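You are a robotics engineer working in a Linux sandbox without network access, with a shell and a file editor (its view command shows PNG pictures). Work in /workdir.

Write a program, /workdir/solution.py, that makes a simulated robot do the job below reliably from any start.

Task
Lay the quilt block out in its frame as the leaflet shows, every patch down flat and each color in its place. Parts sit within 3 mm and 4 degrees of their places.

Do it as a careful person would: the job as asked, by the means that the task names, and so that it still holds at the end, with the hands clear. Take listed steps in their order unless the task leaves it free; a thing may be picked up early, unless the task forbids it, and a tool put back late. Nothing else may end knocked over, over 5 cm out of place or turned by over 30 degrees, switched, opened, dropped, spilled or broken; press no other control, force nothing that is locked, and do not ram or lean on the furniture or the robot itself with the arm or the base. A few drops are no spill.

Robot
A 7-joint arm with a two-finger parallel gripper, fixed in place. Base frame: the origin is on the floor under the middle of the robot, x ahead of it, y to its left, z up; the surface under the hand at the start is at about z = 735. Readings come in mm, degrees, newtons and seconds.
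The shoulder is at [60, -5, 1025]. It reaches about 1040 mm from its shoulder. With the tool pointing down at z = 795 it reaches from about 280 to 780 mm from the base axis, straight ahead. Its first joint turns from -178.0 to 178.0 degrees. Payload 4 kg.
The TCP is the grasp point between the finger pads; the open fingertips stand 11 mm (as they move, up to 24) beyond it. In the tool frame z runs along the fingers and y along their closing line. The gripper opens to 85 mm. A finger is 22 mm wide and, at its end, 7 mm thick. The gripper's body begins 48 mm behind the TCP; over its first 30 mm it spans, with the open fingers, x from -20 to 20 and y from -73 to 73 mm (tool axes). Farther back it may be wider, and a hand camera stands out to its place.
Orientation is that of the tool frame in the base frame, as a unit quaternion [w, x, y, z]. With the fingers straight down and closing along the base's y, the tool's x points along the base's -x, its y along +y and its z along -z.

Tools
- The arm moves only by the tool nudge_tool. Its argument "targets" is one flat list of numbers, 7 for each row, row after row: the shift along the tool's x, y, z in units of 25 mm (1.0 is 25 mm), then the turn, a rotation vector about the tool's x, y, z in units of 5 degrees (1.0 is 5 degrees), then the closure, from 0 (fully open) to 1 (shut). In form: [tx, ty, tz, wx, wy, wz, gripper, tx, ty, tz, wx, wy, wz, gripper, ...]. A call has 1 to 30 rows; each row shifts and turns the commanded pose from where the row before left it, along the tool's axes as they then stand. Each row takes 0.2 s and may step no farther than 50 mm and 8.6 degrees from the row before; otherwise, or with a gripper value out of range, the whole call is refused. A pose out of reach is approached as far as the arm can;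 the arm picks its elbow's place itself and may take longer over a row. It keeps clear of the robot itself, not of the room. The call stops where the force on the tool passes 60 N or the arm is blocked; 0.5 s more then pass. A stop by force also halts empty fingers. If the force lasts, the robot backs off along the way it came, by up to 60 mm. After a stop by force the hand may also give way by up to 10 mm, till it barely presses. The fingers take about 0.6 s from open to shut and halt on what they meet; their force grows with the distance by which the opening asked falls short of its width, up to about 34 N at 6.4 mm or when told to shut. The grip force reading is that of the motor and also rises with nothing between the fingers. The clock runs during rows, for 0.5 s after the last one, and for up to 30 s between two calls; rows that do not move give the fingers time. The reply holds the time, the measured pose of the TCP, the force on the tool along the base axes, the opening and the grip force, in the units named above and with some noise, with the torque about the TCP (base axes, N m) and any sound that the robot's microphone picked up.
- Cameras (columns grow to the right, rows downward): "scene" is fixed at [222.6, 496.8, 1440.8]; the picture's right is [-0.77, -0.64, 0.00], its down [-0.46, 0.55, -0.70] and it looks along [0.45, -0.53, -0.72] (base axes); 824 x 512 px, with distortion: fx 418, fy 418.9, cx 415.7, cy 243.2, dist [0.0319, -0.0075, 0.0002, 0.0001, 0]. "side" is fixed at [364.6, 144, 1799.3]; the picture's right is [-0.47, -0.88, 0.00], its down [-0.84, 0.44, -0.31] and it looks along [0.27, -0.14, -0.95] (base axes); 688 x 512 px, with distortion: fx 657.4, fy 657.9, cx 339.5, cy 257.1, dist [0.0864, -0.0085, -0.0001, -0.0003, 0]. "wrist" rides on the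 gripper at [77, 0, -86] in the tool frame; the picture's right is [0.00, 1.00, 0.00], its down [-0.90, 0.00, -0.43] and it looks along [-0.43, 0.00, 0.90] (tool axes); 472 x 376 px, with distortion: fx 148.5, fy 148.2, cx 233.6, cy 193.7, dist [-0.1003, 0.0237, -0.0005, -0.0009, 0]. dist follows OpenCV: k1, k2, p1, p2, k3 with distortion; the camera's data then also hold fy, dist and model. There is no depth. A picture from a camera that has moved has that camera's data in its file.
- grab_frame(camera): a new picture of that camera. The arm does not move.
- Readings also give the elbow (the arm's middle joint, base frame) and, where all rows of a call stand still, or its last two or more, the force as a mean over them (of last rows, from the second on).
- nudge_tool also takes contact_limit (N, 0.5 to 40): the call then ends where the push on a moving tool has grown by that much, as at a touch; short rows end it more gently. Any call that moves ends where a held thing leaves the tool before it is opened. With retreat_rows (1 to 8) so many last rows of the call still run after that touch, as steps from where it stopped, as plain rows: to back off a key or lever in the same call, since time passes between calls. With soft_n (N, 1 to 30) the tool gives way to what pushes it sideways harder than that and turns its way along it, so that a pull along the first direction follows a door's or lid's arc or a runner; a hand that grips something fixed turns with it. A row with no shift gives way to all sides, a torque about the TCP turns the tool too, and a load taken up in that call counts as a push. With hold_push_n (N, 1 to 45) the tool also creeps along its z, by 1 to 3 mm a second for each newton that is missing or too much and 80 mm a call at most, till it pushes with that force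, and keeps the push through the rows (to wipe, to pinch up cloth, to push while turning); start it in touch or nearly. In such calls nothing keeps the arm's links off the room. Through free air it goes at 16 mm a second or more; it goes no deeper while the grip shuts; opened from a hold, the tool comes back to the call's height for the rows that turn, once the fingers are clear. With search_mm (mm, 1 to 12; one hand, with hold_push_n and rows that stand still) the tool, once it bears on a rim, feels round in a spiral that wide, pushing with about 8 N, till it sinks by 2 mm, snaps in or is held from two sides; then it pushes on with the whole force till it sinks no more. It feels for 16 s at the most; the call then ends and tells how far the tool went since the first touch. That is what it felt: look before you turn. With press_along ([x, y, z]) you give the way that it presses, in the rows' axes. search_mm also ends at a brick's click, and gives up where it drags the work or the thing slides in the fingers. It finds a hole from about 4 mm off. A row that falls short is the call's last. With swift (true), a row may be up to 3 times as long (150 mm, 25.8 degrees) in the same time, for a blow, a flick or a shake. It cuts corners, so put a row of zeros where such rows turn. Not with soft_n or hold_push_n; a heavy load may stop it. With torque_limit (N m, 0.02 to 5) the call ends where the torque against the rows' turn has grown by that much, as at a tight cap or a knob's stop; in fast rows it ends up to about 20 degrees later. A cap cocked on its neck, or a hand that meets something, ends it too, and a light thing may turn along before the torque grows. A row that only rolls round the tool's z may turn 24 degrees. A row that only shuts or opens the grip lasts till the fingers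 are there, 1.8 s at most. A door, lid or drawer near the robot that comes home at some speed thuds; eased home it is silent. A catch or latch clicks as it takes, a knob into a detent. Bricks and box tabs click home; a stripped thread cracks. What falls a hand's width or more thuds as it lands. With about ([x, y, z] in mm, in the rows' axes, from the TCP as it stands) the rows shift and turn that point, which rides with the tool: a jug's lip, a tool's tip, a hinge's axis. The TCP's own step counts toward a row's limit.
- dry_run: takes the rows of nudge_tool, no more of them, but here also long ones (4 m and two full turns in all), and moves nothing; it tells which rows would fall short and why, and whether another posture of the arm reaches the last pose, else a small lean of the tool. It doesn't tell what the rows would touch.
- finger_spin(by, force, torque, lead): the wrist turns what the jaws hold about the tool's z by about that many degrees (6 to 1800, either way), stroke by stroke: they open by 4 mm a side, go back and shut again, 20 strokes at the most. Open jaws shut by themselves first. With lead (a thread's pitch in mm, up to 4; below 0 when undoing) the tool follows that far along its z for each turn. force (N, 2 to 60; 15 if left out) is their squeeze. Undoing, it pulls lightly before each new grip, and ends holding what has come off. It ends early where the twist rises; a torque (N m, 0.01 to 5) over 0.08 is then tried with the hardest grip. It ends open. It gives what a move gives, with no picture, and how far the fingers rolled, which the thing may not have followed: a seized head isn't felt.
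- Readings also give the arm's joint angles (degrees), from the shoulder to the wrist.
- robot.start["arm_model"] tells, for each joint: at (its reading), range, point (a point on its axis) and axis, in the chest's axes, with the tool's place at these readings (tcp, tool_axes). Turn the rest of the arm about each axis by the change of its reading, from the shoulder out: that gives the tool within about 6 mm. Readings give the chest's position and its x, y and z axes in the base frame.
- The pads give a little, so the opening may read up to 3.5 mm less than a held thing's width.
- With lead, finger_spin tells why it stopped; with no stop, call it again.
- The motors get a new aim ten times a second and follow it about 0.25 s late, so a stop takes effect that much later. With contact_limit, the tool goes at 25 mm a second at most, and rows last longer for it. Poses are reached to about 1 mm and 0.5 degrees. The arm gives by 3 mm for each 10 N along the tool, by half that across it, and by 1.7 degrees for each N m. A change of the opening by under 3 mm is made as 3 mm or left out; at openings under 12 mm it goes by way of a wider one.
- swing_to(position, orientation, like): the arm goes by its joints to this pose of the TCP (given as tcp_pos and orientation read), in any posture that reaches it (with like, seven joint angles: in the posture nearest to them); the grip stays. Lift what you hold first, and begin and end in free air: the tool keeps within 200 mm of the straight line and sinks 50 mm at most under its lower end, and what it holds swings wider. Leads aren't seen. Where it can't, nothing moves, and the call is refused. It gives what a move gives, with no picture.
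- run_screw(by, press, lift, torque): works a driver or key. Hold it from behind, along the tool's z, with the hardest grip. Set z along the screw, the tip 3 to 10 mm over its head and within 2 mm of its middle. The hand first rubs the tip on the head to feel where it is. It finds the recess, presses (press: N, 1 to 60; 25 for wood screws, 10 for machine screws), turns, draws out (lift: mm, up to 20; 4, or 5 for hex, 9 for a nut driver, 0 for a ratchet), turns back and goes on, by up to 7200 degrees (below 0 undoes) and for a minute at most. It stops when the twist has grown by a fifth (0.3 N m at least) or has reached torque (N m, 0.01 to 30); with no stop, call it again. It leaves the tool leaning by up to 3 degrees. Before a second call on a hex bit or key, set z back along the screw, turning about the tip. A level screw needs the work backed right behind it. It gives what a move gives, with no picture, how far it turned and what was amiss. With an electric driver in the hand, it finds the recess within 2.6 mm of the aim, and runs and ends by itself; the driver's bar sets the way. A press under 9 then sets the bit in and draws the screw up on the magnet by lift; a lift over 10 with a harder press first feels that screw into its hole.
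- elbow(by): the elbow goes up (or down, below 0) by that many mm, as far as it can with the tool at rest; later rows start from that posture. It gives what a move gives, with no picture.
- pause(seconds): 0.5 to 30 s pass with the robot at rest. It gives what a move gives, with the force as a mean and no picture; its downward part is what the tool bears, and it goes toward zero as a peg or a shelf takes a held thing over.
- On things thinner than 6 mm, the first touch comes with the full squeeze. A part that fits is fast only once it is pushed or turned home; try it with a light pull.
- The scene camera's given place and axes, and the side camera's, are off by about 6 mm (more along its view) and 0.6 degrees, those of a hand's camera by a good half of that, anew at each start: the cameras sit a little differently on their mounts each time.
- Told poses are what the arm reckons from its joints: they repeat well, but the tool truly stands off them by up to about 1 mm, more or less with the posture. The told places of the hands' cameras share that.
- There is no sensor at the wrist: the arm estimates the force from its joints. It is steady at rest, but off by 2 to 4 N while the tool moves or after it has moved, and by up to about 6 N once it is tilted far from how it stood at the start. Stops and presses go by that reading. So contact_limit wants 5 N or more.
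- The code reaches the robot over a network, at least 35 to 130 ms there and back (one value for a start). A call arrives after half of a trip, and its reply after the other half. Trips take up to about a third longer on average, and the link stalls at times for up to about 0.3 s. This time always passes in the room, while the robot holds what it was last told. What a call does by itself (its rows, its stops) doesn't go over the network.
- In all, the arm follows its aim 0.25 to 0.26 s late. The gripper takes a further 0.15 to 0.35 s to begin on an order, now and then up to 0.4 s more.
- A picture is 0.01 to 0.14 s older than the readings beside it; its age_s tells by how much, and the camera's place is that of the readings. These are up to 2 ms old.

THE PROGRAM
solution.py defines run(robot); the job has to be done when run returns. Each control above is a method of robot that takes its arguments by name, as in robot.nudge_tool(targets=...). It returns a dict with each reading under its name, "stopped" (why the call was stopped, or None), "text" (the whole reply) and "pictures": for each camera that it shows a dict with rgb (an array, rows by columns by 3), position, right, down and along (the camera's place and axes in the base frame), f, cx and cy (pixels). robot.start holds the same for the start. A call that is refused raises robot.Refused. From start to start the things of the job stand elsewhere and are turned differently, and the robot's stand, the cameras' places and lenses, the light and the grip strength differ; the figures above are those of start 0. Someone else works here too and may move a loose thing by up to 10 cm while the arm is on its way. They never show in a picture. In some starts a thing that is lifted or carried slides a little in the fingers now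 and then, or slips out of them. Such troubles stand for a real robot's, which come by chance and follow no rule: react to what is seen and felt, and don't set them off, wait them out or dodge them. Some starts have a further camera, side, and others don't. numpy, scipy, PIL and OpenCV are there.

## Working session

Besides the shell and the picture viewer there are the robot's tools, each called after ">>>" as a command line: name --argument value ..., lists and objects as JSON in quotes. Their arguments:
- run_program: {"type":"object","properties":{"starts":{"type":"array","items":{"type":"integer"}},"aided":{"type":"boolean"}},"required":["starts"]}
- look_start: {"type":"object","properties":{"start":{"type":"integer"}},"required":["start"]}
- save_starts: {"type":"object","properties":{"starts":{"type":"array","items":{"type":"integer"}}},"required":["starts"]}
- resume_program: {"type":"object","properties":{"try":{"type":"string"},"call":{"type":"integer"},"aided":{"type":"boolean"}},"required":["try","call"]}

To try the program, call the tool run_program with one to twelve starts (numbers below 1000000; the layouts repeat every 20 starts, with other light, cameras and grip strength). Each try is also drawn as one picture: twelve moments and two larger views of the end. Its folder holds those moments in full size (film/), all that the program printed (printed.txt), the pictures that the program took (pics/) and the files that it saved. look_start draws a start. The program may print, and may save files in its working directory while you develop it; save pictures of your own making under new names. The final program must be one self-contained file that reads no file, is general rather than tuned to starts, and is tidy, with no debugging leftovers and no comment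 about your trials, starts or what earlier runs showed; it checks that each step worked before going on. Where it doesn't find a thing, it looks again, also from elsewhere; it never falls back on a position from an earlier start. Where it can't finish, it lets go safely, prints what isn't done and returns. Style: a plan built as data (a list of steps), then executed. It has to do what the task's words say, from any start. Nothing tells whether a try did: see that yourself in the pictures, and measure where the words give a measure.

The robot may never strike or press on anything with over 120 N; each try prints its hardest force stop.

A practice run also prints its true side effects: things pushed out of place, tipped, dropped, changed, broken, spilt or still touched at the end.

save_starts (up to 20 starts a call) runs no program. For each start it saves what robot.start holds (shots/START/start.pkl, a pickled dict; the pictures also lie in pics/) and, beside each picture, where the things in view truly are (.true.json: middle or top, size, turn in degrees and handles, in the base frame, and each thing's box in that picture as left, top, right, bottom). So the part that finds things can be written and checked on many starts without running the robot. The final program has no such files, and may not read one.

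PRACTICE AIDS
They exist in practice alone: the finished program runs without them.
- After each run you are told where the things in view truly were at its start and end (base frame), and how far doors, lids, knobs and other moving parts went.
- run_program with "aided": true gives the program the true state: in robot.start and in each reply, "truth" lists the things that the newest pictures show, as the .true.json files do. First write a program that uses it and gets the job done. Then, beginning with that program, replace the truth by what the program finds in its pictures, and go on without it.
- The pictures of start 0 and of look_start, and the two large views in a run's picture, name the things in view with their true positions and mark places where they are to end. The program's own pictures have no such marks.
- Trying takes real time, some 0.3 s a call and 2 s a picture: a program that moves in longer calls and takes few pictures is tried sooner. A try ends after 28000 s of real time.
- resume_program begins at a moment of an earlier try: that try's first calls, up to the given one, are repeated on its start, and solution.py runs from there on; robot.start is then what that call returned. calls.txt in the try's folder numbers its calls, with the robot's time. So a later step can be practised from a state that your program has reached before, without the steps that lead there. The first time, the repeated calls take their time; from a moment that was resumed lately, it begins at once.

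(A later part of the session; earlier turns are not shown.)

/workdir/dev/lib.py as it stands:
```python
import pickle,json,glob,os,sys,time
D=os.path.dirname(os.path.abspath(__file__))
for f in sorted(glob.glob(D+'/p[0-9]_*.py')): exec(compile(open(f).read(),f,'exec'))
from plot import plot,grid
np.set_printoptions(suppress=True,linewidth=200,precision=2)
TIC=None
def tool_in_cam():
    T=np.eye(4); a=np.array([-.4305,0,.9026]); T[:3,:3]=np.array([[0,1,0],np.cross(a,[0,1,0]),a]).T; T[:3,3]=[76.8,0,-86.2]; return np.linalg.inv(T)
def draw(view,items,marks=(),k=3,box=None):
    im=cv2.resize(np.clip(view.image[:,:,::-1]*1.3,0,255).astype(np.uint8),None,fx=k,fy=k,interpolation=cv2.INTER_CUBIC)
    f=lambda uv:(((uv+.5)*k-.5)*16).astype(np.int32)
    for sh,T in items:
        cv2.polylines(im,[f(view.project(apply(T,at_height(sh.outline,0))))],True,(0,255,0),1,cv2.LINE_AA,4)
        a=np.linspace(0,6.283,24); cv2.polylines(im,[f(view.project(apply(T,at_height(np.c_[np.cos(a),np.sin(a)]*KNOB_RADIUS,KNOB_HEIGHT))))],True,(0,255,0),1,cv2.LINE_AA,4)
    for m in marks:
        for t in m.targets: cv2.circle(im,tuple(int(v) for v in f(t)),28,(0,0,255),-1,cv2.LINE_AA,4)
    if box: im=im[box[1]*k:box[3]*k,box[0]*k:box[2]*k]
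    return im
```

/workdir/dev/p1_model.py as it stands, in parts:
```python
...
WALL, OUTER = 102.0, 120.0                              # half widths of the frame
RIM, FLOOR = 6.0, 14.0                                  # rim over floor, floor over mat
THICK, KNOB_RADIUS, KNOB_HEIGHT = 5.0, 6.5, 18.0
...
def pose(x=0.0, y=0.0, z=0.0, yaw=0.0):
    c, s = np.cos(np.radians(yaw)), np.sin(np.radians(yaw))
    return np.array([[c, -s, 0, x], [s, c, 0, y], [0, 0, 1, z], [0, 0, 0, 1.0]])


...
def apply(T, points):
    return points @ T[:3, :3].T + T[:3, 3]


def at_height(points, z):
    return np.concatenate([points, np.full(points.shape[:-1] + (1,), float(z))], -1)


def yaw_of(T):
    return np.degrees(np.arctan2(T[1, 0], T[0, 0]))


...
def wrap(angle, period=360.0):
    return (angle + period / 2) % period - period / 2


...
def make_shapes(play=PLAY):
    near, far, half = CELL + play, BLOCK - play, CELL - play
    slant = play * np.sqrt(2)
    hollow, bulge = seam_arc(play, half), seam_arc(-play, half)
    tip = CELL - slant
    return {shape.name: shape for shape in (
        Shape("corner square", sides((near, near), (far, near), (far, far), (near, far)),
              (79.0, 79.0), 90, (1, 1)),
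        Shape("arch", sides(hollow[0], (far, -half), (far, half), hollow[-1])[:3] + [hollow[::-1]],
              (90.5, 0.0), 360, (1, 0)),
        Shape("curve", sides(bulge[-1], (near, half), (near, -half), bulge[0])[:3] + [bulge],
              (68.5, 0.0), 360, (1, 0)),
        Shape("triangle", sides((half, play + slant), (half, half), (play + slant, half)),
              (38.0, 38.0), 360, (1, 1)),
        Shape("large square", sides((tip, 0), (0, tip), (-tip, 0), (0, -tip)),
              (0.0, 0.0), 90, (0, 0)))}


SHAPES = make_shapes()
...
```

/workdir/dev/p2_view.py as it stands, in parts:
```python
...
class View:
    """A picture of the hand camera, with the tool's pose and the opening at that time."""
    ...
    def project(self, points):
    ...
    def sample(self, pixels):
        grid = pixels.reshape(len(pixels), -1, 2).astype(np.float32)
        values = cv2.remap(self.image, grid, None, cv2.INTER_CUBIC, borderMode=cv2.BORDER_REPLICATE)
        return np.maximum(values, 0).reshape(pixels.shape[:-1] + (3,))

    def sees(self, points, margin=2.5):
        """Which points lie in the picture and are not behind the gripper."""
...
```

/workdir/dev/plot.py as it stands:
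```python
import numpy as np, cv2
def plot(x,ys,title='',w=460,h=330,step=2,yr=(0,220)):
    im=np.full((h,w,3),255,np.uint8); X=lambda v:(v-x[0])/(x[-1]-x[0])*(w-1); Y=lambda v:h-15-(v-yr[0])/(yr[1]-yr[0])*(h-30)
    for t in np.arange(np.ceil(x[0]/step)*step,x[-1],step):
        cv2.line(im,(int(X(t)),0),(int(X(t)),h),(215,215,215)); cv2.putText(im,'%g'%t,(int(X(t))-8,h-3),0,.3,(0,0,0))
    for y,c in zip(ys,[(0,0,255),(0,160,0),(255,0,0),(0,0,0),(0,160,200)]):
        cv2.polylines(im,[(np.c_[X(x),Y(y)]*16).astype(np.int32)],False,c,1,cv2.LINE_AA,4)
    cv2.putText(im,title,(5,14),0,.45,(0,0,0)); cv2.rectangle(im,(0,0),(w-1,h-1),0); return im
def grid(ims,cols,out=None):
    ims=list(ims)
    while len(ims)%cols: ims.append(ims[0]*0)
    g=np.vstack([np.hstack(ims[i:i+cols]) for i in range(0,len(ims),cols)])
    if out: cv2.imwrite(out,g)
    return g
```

View /workdir/v/a.png

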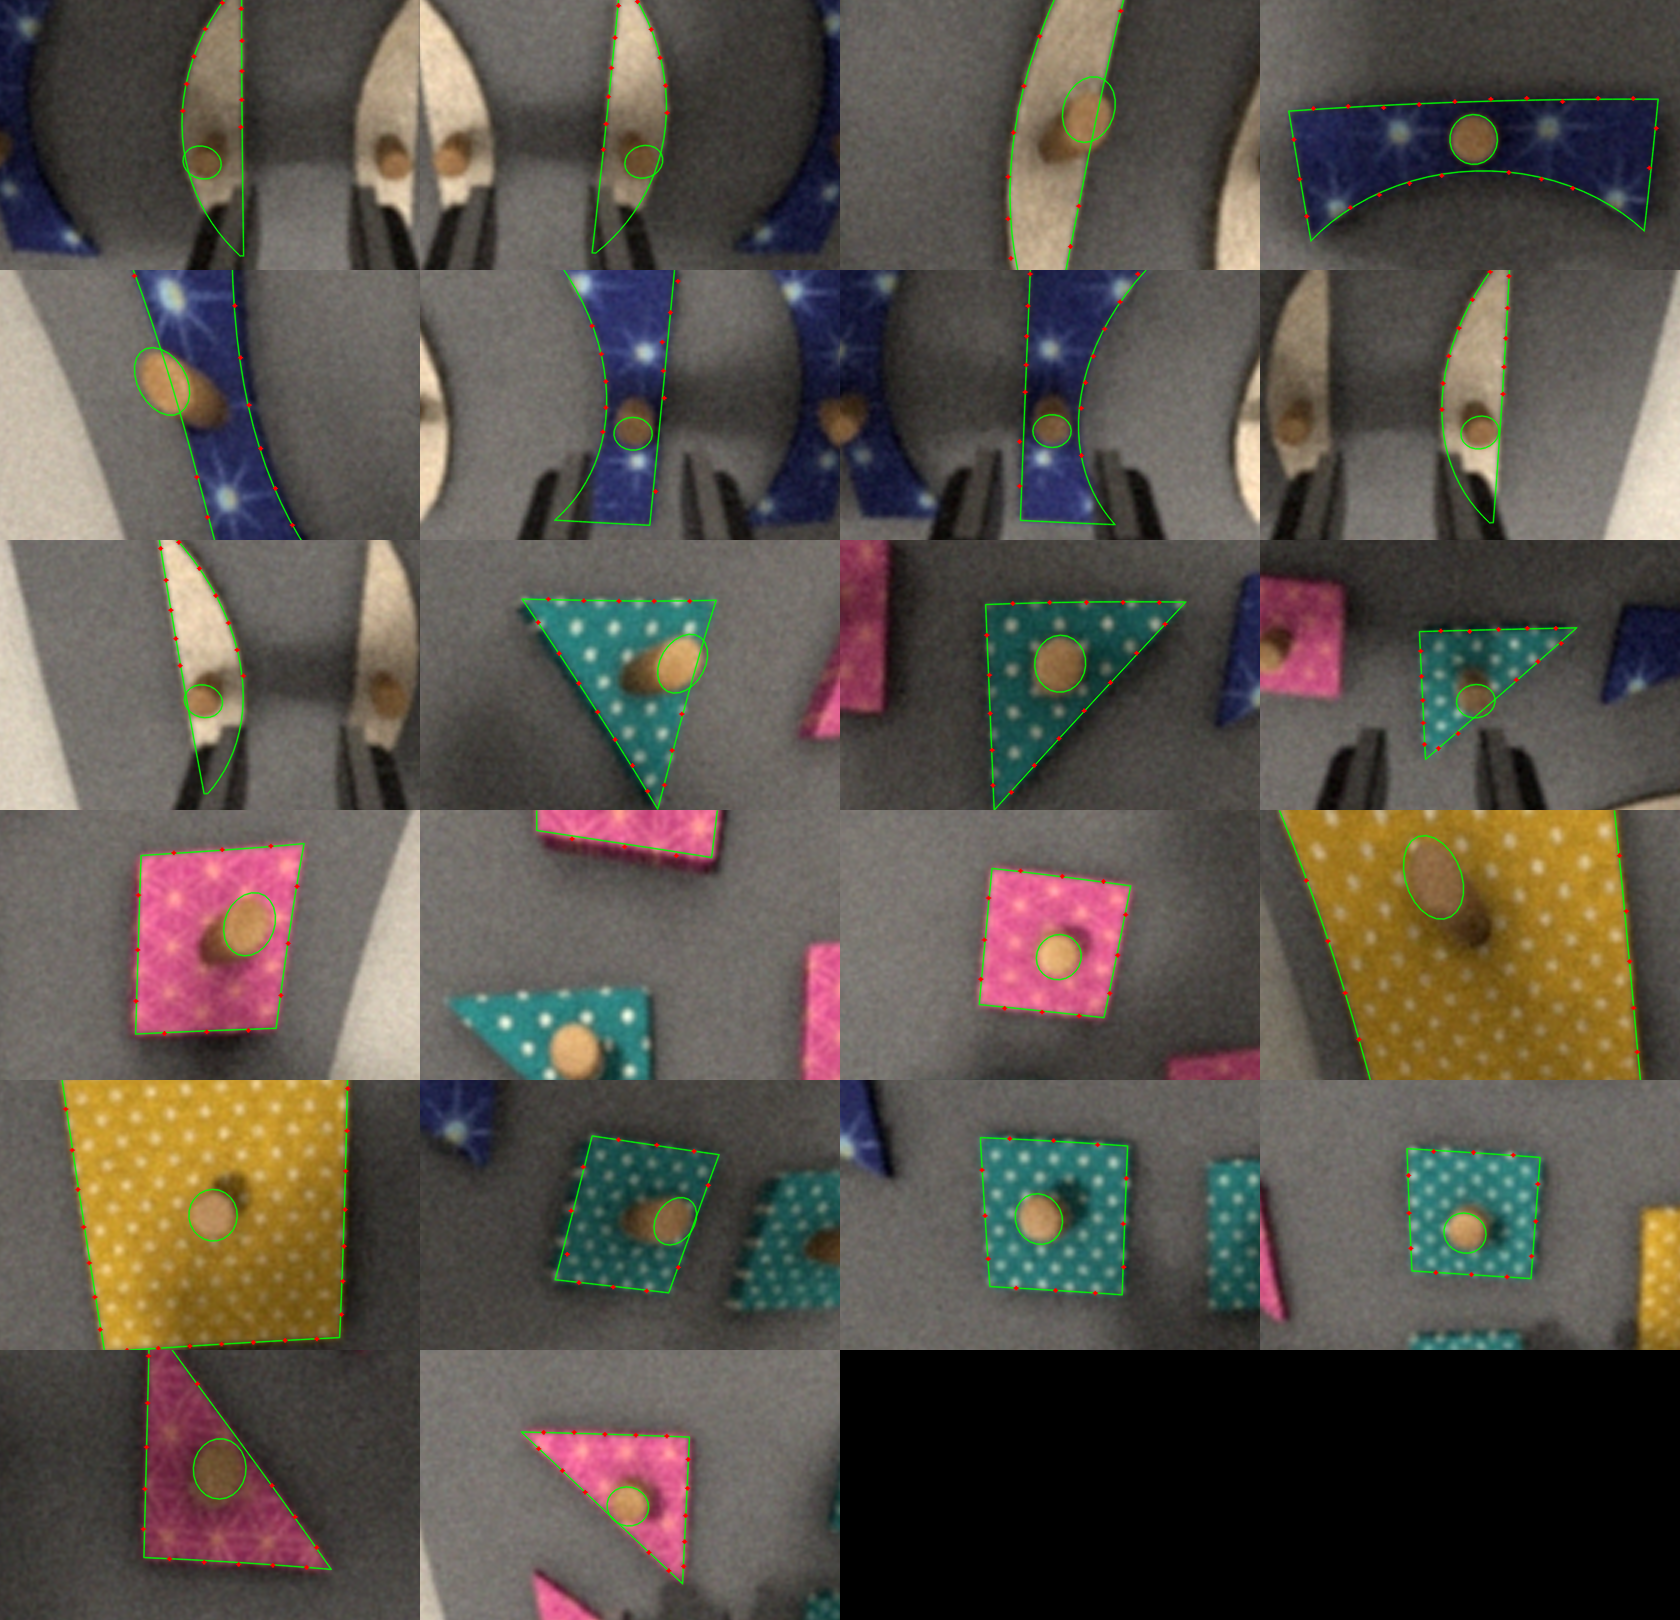

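```bash
cd /workdir/dev; sed -i 's/(68.5, 0.0), 360/(68.0, 0.0), 360/' p1_model.py
cat > p3_find.py <<'EOF'


# ---------------------------------------------------------------- finding things

TABLE = 735.0                                           # rough height of the work top
WORK_AREA = (330.0, 880.0, -560.0, 560.0)               # x and y range of the search
HUES = {"navy": 92.0, "teal": 182.0, "pink": 28.0, "yellow": -76.0, "wood": -56.0}
Kind = namedtuple("Kind", "shape colour")


class TopView:
    """A view redrawn as the level plane z seen from above; rows run along x, columns along y."""

    def __init__(self, view, z, area, step):
        x, y = np.meshgrid(np.arange(area[0], area[1], step), np.arange(area[2], area[3], step), indexing="ij")
        self.step, self.points = step, at_height(np.stack([x, y], -1), z)
        slant = np.linalg.norm(self.points[..., :2] - view.eye[:2], axis=-1) / (view.eye[2] - z)
        self.seen = (view.sees(self.points, 3.0) & (slant < 1.6)).astype(np.float32)
        self.rgb = cv2.GaussianBlur(view.sample(view.project(self.points)), (0, 0), 0.7)

    def stencil(self, outline, yaw, radius):
        half = int(radius / self.step) + 1
        mask = np.zeros((2 * half + 1,) * 2, np.uint8)
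        points = (outline @ pose(yaw=yaw)[:2, :2].T / self.step + half)[:, ::-1]
        cv2.fillPoly(mask, [(points * 16).round().astype(np.int32)], 1, shift=4)
        return mask

    def mean(self, values, stencil):
        """The mean of the values under the stencil at every place, and the share of it seen."""
        kernel = stencil.astype(np.float32) / stencil.sum()
        total, share = [cv2.filter2D(v, -1, kernel, borderType=cv2.BORDER_CONSTANT)
                        for v in (values * self.seen, self.seen)]
        return total / np.maximum(share, 0.05), share


def likeness(rgb, colour):
    """How much each pixel is of that colour, from 0 to 1."""
    r, g, b = np.moveaxis(np.log(rgb + 8), -1, 0)
    if colour == "cream":
        plain = np.clip((0.62 - (r - b)) / 0.15, 0, 1) * np.clip((0.4 - np.abs(r - g)) / 0.15, 0, 1)
        return (np.clip((r - b - 0.05) / 0.2, 0, 1) * plain).astype(np.float32)
    off = np.abs(wrap(np.degrees(np.arctan2(b - g, r - g)) - HUES[colour]))
    width, least = {"yellow": (16, 0.6), "wood": (30, 0.25)}.get(colour, (38, 0.15))
    return (np.clip((width - off) / (0.4 * width), 0, 1)
            * np.clip((np.hypot(r - g, b - g) - least) / 0.2, 0, 1)).astype(np.float32)


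def grey_balance(colours):
    middle = np.median(colours[colours.mean(-1) > 35], axis=0)
    return middle.mean() / middle


def find_frame(view, floors):
    """The best match for the wooden rim, tried at these floor heights, and its score."""
    square = np.array([(1, 1), (-1, 1), (-1, -1), (1, -1)])
    best, score = None, 0.0
    for z in floors:
        top = TopView(view, z + RIM, WORK_AREA, 4.0)
        wood = likeness(top.rgb, "wood")
        for yaw in range(-45, 45, 3):
            a, b, c, d = [top.stencil(square * half, yaw, 1.42 * (OUTER + 10))
                          for half in (WALL - 12, WALL, OUTER, OUTER + 10)]
            (rim, share), (beside, _) = top.mean(wood, c - b), top.mean(wood, d - c + b - a)
            match = (rim - beside) * np.clip(share / 0.7, 0, 1)
            if match.max() > score:
                score = match.max()
                best = pose(*top.points.reshape(-1, 3)[match.argmax(), :2], z, yaw)
    return best, score


def find_patches(view, kind, z, area, step=2.5):
    """(score, pose) of all that looks like such a patch with its top at about height z."""
    shape = SHAPES[kind.shape]
    top = TopView(view, z, area, step)
    like = likeness(top.rgb, kind.colour)
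    if (like * top.seen).sum() * step ** 2 < 300:
        return []
    yaws = np.arange(0, shape.period, 6)
    grow = cv2.getStructuringElement(cv2.MORPH_ELLIPSE, (2 * round(7 / step) + 1,) * 2)
    scores = []
    for yaw in yaws:
        inside = top.stencil(shape.outline, yaw, shape.radius + 10)
        ring = cv2.dilate(inside, grow) - inside
        (own, share), (beside, _) = top.mean(like, inside), top.mean(like, ring)
        scores.append((own - beside) * np.clip(share / 0.8, 0, 1))
    best, turn = np.max(scores, axis=0), np.argmax(scores, axis=0)
    peaks = np.argwhere((best > 0.3) & (best == maximum_filter(best, round(40 / step))))
    found = [(best[i, j], pose(*top.points[i, j], yaws[turn[i, j]])) for i, j in peaks]
    return sorted(found, key=lambda item: -item[0])


def knob_likeness(view, T):
    """How much the spot where the knob's top should be looks like wood."""
    disc = np.array([(x, y) for x in (-3, 0, 3) for y in (-3, 0, 3)], float)
    colours = view.sample(view.project(apply(T, at_height(disc, KNOB_HEIGHT)))[None])
    return float(likeness(np.median(colours[0], axis=0), "wood"))
EOF
cat > t4.py <<'EOF'
from lib import *
KINDS=[Kind(*k) for k in [('corner square','teal'),('corner square','pink'),('arch','navy'),('curve','cream'),('triangle','teal'),('triangle','pink'),('large square','yellow')]]
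L={e['tag']:e for e in pickle.load(open('../runs/002_start0/log.pkl','rb'))}
pics=[L['high']['pic']]+[pickle.load(open(f'../shots/{s}/start.pkl','rb'))['pictures']['wrist'] for s in range(10)]
ims=[]
for i,p in enumerate(pics):
    b=grey_balance(p['rgb'][:230].reshape(-1,3).astype(float))
    v=View(p,tool_in_cam(),85,np.zeros(9),b); t=time.time()
    F,s=find_frame(v,TABLE+23+np.arange(-45,46,15)); print(i,b,F[:3,3],yaw_of(F),s,time.time()-t)
    top=TopView(v,749,WORK_AREA,2.5)
    if i in (0,2,4,6,9):
        ims+=[np.clip(top.rgb*(.5+.8*top.seen[...,None]),0,255).astype(np.uint8)[:,:,::-1]]+[(np.dstack([likeness(top.rgb,c) for c in cs])*255).astype(np.uint8) for cs in (('navy','teal','pink'),('cream','yellow','wood'))]
    if i in (0,4):
      for k in KINDS:
        t=time.time(); f=find_patches(v,k,749,WORK_AREA); print('   ',k,[(round(float(s),2),*[int(a) for a in T[:2,3]],int(yaw_of(T)),round(knob_likeness(v,T),1)) for s,T in f],round(time.time()-t,2))
grid(ims,3,'../v/a.png')
EOF
python3 t4.py
```

```text
0 [0.93 0.99 1.09] [638. -20. 713.] 0.0 0.31930724 1.6711487770080566
    Kind(shape='corner square', colour='teal') [(0.77, 635, -400, 0, 0.2), (0.74, 640, -330, 0, 0.0), (0.56, 545, 327, 72, 0.0), (0.54, 672, 320, 72, 0.0)] 0.27
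    Kind(shape='corner square', colour='pink') [(0.77, 682, 392, 0, 0.2), (0.6, 542, -330, 6, 0.3), (0.56, 525, -405, 6, 0.1)] 0.25
    Kind(shape='arch', colour='navy') [(0.73, 680, -220, 6, 0.0), (0.73, 682, 215, -5, 0.0)] 0.93
    Kind(shape='curve', colour='cream') [(0.67, 607, 117, -90, 0.0), (0.63, 570, 117, -90, 0.0), (0.59, 522, 77, 0, 0.5), (0.58, 520, -65, 0, 0.7), (0.39, 612, -120, -96, 0.5), (0.36, 552, -120, -84, 0.5), (0.3, 597, -225, 0, 0.0)] 0.81
    Kind(shape='triangle', colour='teal') [(0.73, 547, 330, -96, 0.0), (0.7, 670, 322, 0, 0.1), (0.68, 630, -397, 90, 0.0), (0.66, 635, -327, 90, 0.0)] 1.35
    Kind(shape='triangle', colour='pink') [(0.71, 540, -325, -138, 0.0), (0.69, 517, -400, -41, 0.0), (0.63, 677, 390, 168, 0.0)] 1.32
    Kind(shape='large square', colour='yellow') [] 0.22
1 [0.94 0.99 1.08] [630.  -8. 758.] 0.0 0.35674557 1.6478710174560547
2 [0.99 0.99 1.02] [626.  -4. 758.] 0.0 0.3968575 1.6526854038238525
3 [0.9  0.98 1.15] [570.  -4. 713.] 42.0 0.002742381 1.669287919998169
4 [0.99 1.   1.01] [634.  -4. 743.] 0.0 0.34165087 1.6858015060424805
    Kind(shape='corner square', colour='teal') [(0.77, 640, -320, 0, 0.0), (0.77, 637, -387, 0, 0.0), (0.56, 537, 317, 78, 0.2), (0.54, 660, 310, 78, 0.0)] 0.25
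    Kind(shape='corner square', colour='pink') [(0.74, 672, 380, 0, 0.0), (0.58, 542, -315, 29, 0.0), (0.56, 530, -395, 6, 0.2)] 0.25
    Kind(shape='arch', colour='navy') [(0.78, 672, 207, 0, 0.0), (0.43, 660, -212, 180, 0.0), (0.38, 670, 150, -174, 0.0), (0.3, 710, 257, -72, 0.0)] 0.92
    Kind(shape='curve', colour='cream') [(0.68, 617, 112, -90, 0.0), (0.65, 570, 112, -90, 0.0), (0.63, 520, 70, 0, 0.5), (0.58, 520, -70, 0, 0.6), (0.55, 700, -115, 90, 0.5), (0.45, 565, -115, 90, 0.7), (0.3, 592, 212, 0, 0.0)] 0.82
    Kind(shape='triangle', colour='teal') [(0.75, 540, 317, -90, 0.1), (0.74, 657, 312, 0, 0.0), (0.68, 632, -385, 90, 0.0), (0.67, 635, -317, 90, 0.0)] 1.31
    Kind(shape='triangle', colour='pink') [(0.78, 547, -325, 0, 0.4), (0.69, 527, -392, 180, 0.2), (0.67, 677, 375, -96, 0.0)] 1.3
    Kind(shape='large square', colour='yellow') [] 0.21
5 [0.97 0.98 1.05] [630.  -4. 758.] 0.0 0.3737301 1.5954041481018066
6 [0.86 0.97 1.25] [522. -12. 713.] -45.0 4.325042e-05 1.5902698040008545
7 [0.99 1.01 1.  ] [634.   0. 743.] 0.0 0.2972613 1.5939195156097412
8 [0.98 0.99 1.03] [630.  -8. 743.] 0.0 0.3319267 1.5719935894012451
9 [0.95 1.   1.06] [634.   0. 743.] 0.0 0.28463382 1.585839033126831
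10 [1.   0.98 1.02] [630.   4. 743.] 0.0 0.29338557 1.6123745441436768
```

View /workdir/v/a.png

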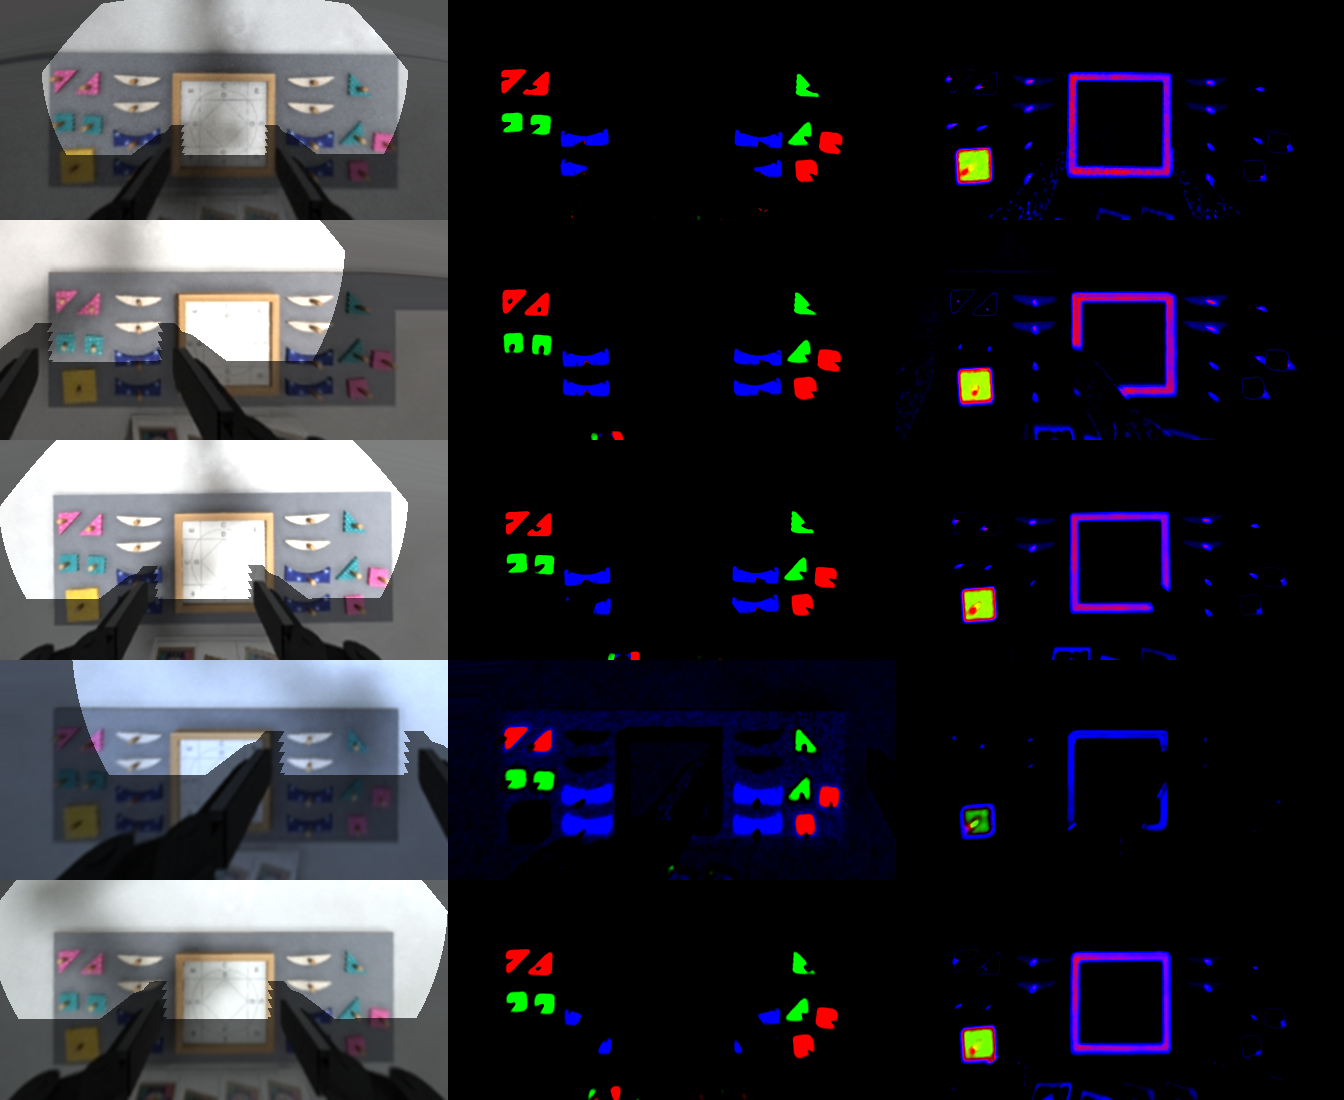

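```bash
cd /workdir/dev; cat > t5.py <<'EOF'
from lib import *
spots={'mat':[(490,-100,744),(490,100,744),(490,200,744),(560,150,744),(560,-150,744),(490,-200,744)],'table':[(430,0,735),(430,100,735),(430,-100,735)],'floor':[(560,70,758),(590,0,758),(550,-80,758)],
'wood':[(519,0,764),(519,60,764),(519,-60,764),(560,111,764),(560,-111,764)],'cream':[(528,190,749),(528,240,749),(594,190,749),(594,240,749),(528,-190,749),(528,-240,749)],'navy':[(683,175,749),(683,-175,749)],'teal':[(628,-315,749),(652,-335,749)],'pink':[(668,385,749),(553,-322,749)],'yellow':[(720,-340,749),(720,-380,749)]}
L=[e for e in pickle.load(open('../runs/003_start0/log.pkl','rb'))]
sets=[('run',[e['pic'] for e in L])]+[(s,[pickle.load(open(f'../shots/{s}/start.pkl','rb'))['pictures']['wrist']]) for s in (0,1,2,3,4,5,6,8,9)]
for name,pics in sets:
    out={}
    for p in pics:
        v=View(p,tool_in_cam(),85 if name!='run' else 25,np.zeros(9),np.ones(3))
        for k,P in spots.items():
            P=np.array(P,float)[:,None]+np.array([(x,y,0) for x in (-2,0,2) for y in (-3,0,3)]); ok=v.sees(P).all(1)
            if ok.any(): out.setdefault(k,[]).extend(np.median(v.sample(v.project(P[ok])),1))
    if 'mat' not in out: continue
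    m=np.median(out['mat'],0); b=m.mean()/m; s='%s mat %s'%(name,m.round())
    for k,c in out.items():
        l=np.log(np.array(c)*b+8); a=l[:,0]-l[:,1]; bb=l[:,2]-l[:,1]
        if k in('mat','table','floor','cream'): s+=' |%s w%.2f±%.2f rg%.2f'%(k,np.median(a-bb),np.std(a-bb),np.median(a))
        else: s+=' |%s h%.0f s%.2f'%(k,np.degrees(np.arctan2(np.median(bb),np.median(a))),np.median(np.hypot(a,bb)))
    print(s)
EOF
python3 t5.py
```

```text
run mat [84. 81. 76.] |mat w-0.02±0.20 rg0.00 |table w0.04±0.01 rg0.02 |floor w0.05±0.02 rg0.02 |wood h-54 s0.38 |navy h98 s0.67 |cream w0.16±0.05 rg0.07 |pink h28 s0.86 |teal h178 s0.73 |yellow h-77 s0.96
0 mat [90. 87. 83.] |mat w0.01±0.02 rg0.00 |table w0.07±0.00 rg0.02 |floor w0.06±0.01 rg0.02 |wood h-57 s0.38 |cream w0.16±0.01 rg0.06 |navy h102 s0.58 |teal h-164 s0.38 |pink h23 s0.65
1 mat [111. 111. 112.] |mat w-0.01±0.02 rg-0.00 |table w0.06±0.00 rg0.02 |floor w0.08±0.00 rg0.02 |wood h-59 s0.45 |cream w0.18±0.00 rg0.07 |navy h99 s0.62 |teal h-173 s0.45 |pink h24 s0.76
2 mat [138. 139. 141.] |mat w0.00±0.01 rg-0.00 |table w0.03±0.02 rg0.01 |floor w0.06±0.00 rg0.02 |wood h-60 s0.42 |cream w0.16±0.03 rg0.06 |teal h180 s0.70 |pink h27 s0.75
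3 mat [115. 117. 124.] |mat w0.01±0.01 rg0.00 |table w0.08±0.01 rg0.03 |floor w0.09±0.00 rg0.03 |wood h-55 s0.45 |cream w0.20±0.01 rg0.07 |navy h99 s0.23 |teal h-160 s0.51 |pink h24 s0.74 |yellow h-78 s0.92
4 mat [126. 123. 116.] |mat w-0.04±0.04 rg-0.02 |table w0.02±0.00 rg-0.01 |floor w0.01±0.00 rg0.00 |wood h-59 s0.36 |cream w0.11±0.01 rg0.04 |teal h-175 s0.47 |pink h27 s0.69
5 mat [90. 91. 87.] |mat w0.00±0.01 rg0.01 |table w0.07±0.00 rg0.03 |floor w0.07±0.00 rg0.03 |wood h-53 s0.22 |cream w0.15±0.02 rg0.07 |pink h25 s0.61
6 mat [86. 88. 93.] |mat w-0.00±0.01 rg-0.00 |table w0.07±0.00 rg0.02 |floor w0.08±0.00 rg0.02 |wood h-58 s0.40 |cream w0.19±0.01 rg0.07 |navy h100 s0.57 |pink h26 s0.74
8 mat [96. 97. 96.] |mat w0.00±0.01 rg0.00 |table w0.06±0.00 rg0.02 |floor w0.09±0.02 rg0.03 |wood h-58 s0.44 |cream w0.18±0.01 rg0.07 |teal h-164 s0.46 |pink h25 s0.78
9 mat [82. 86. 86.] |mat w-0.00±0.01 rg-0.00 |table w0.06±0.00 rg0.02 |floor w0.07±0.00 rg0.01 |wood h-56 s0.37 |cream w0.16±0.02 rg0.06 |navy h99 s0.17 |pink h24 s0.76
```

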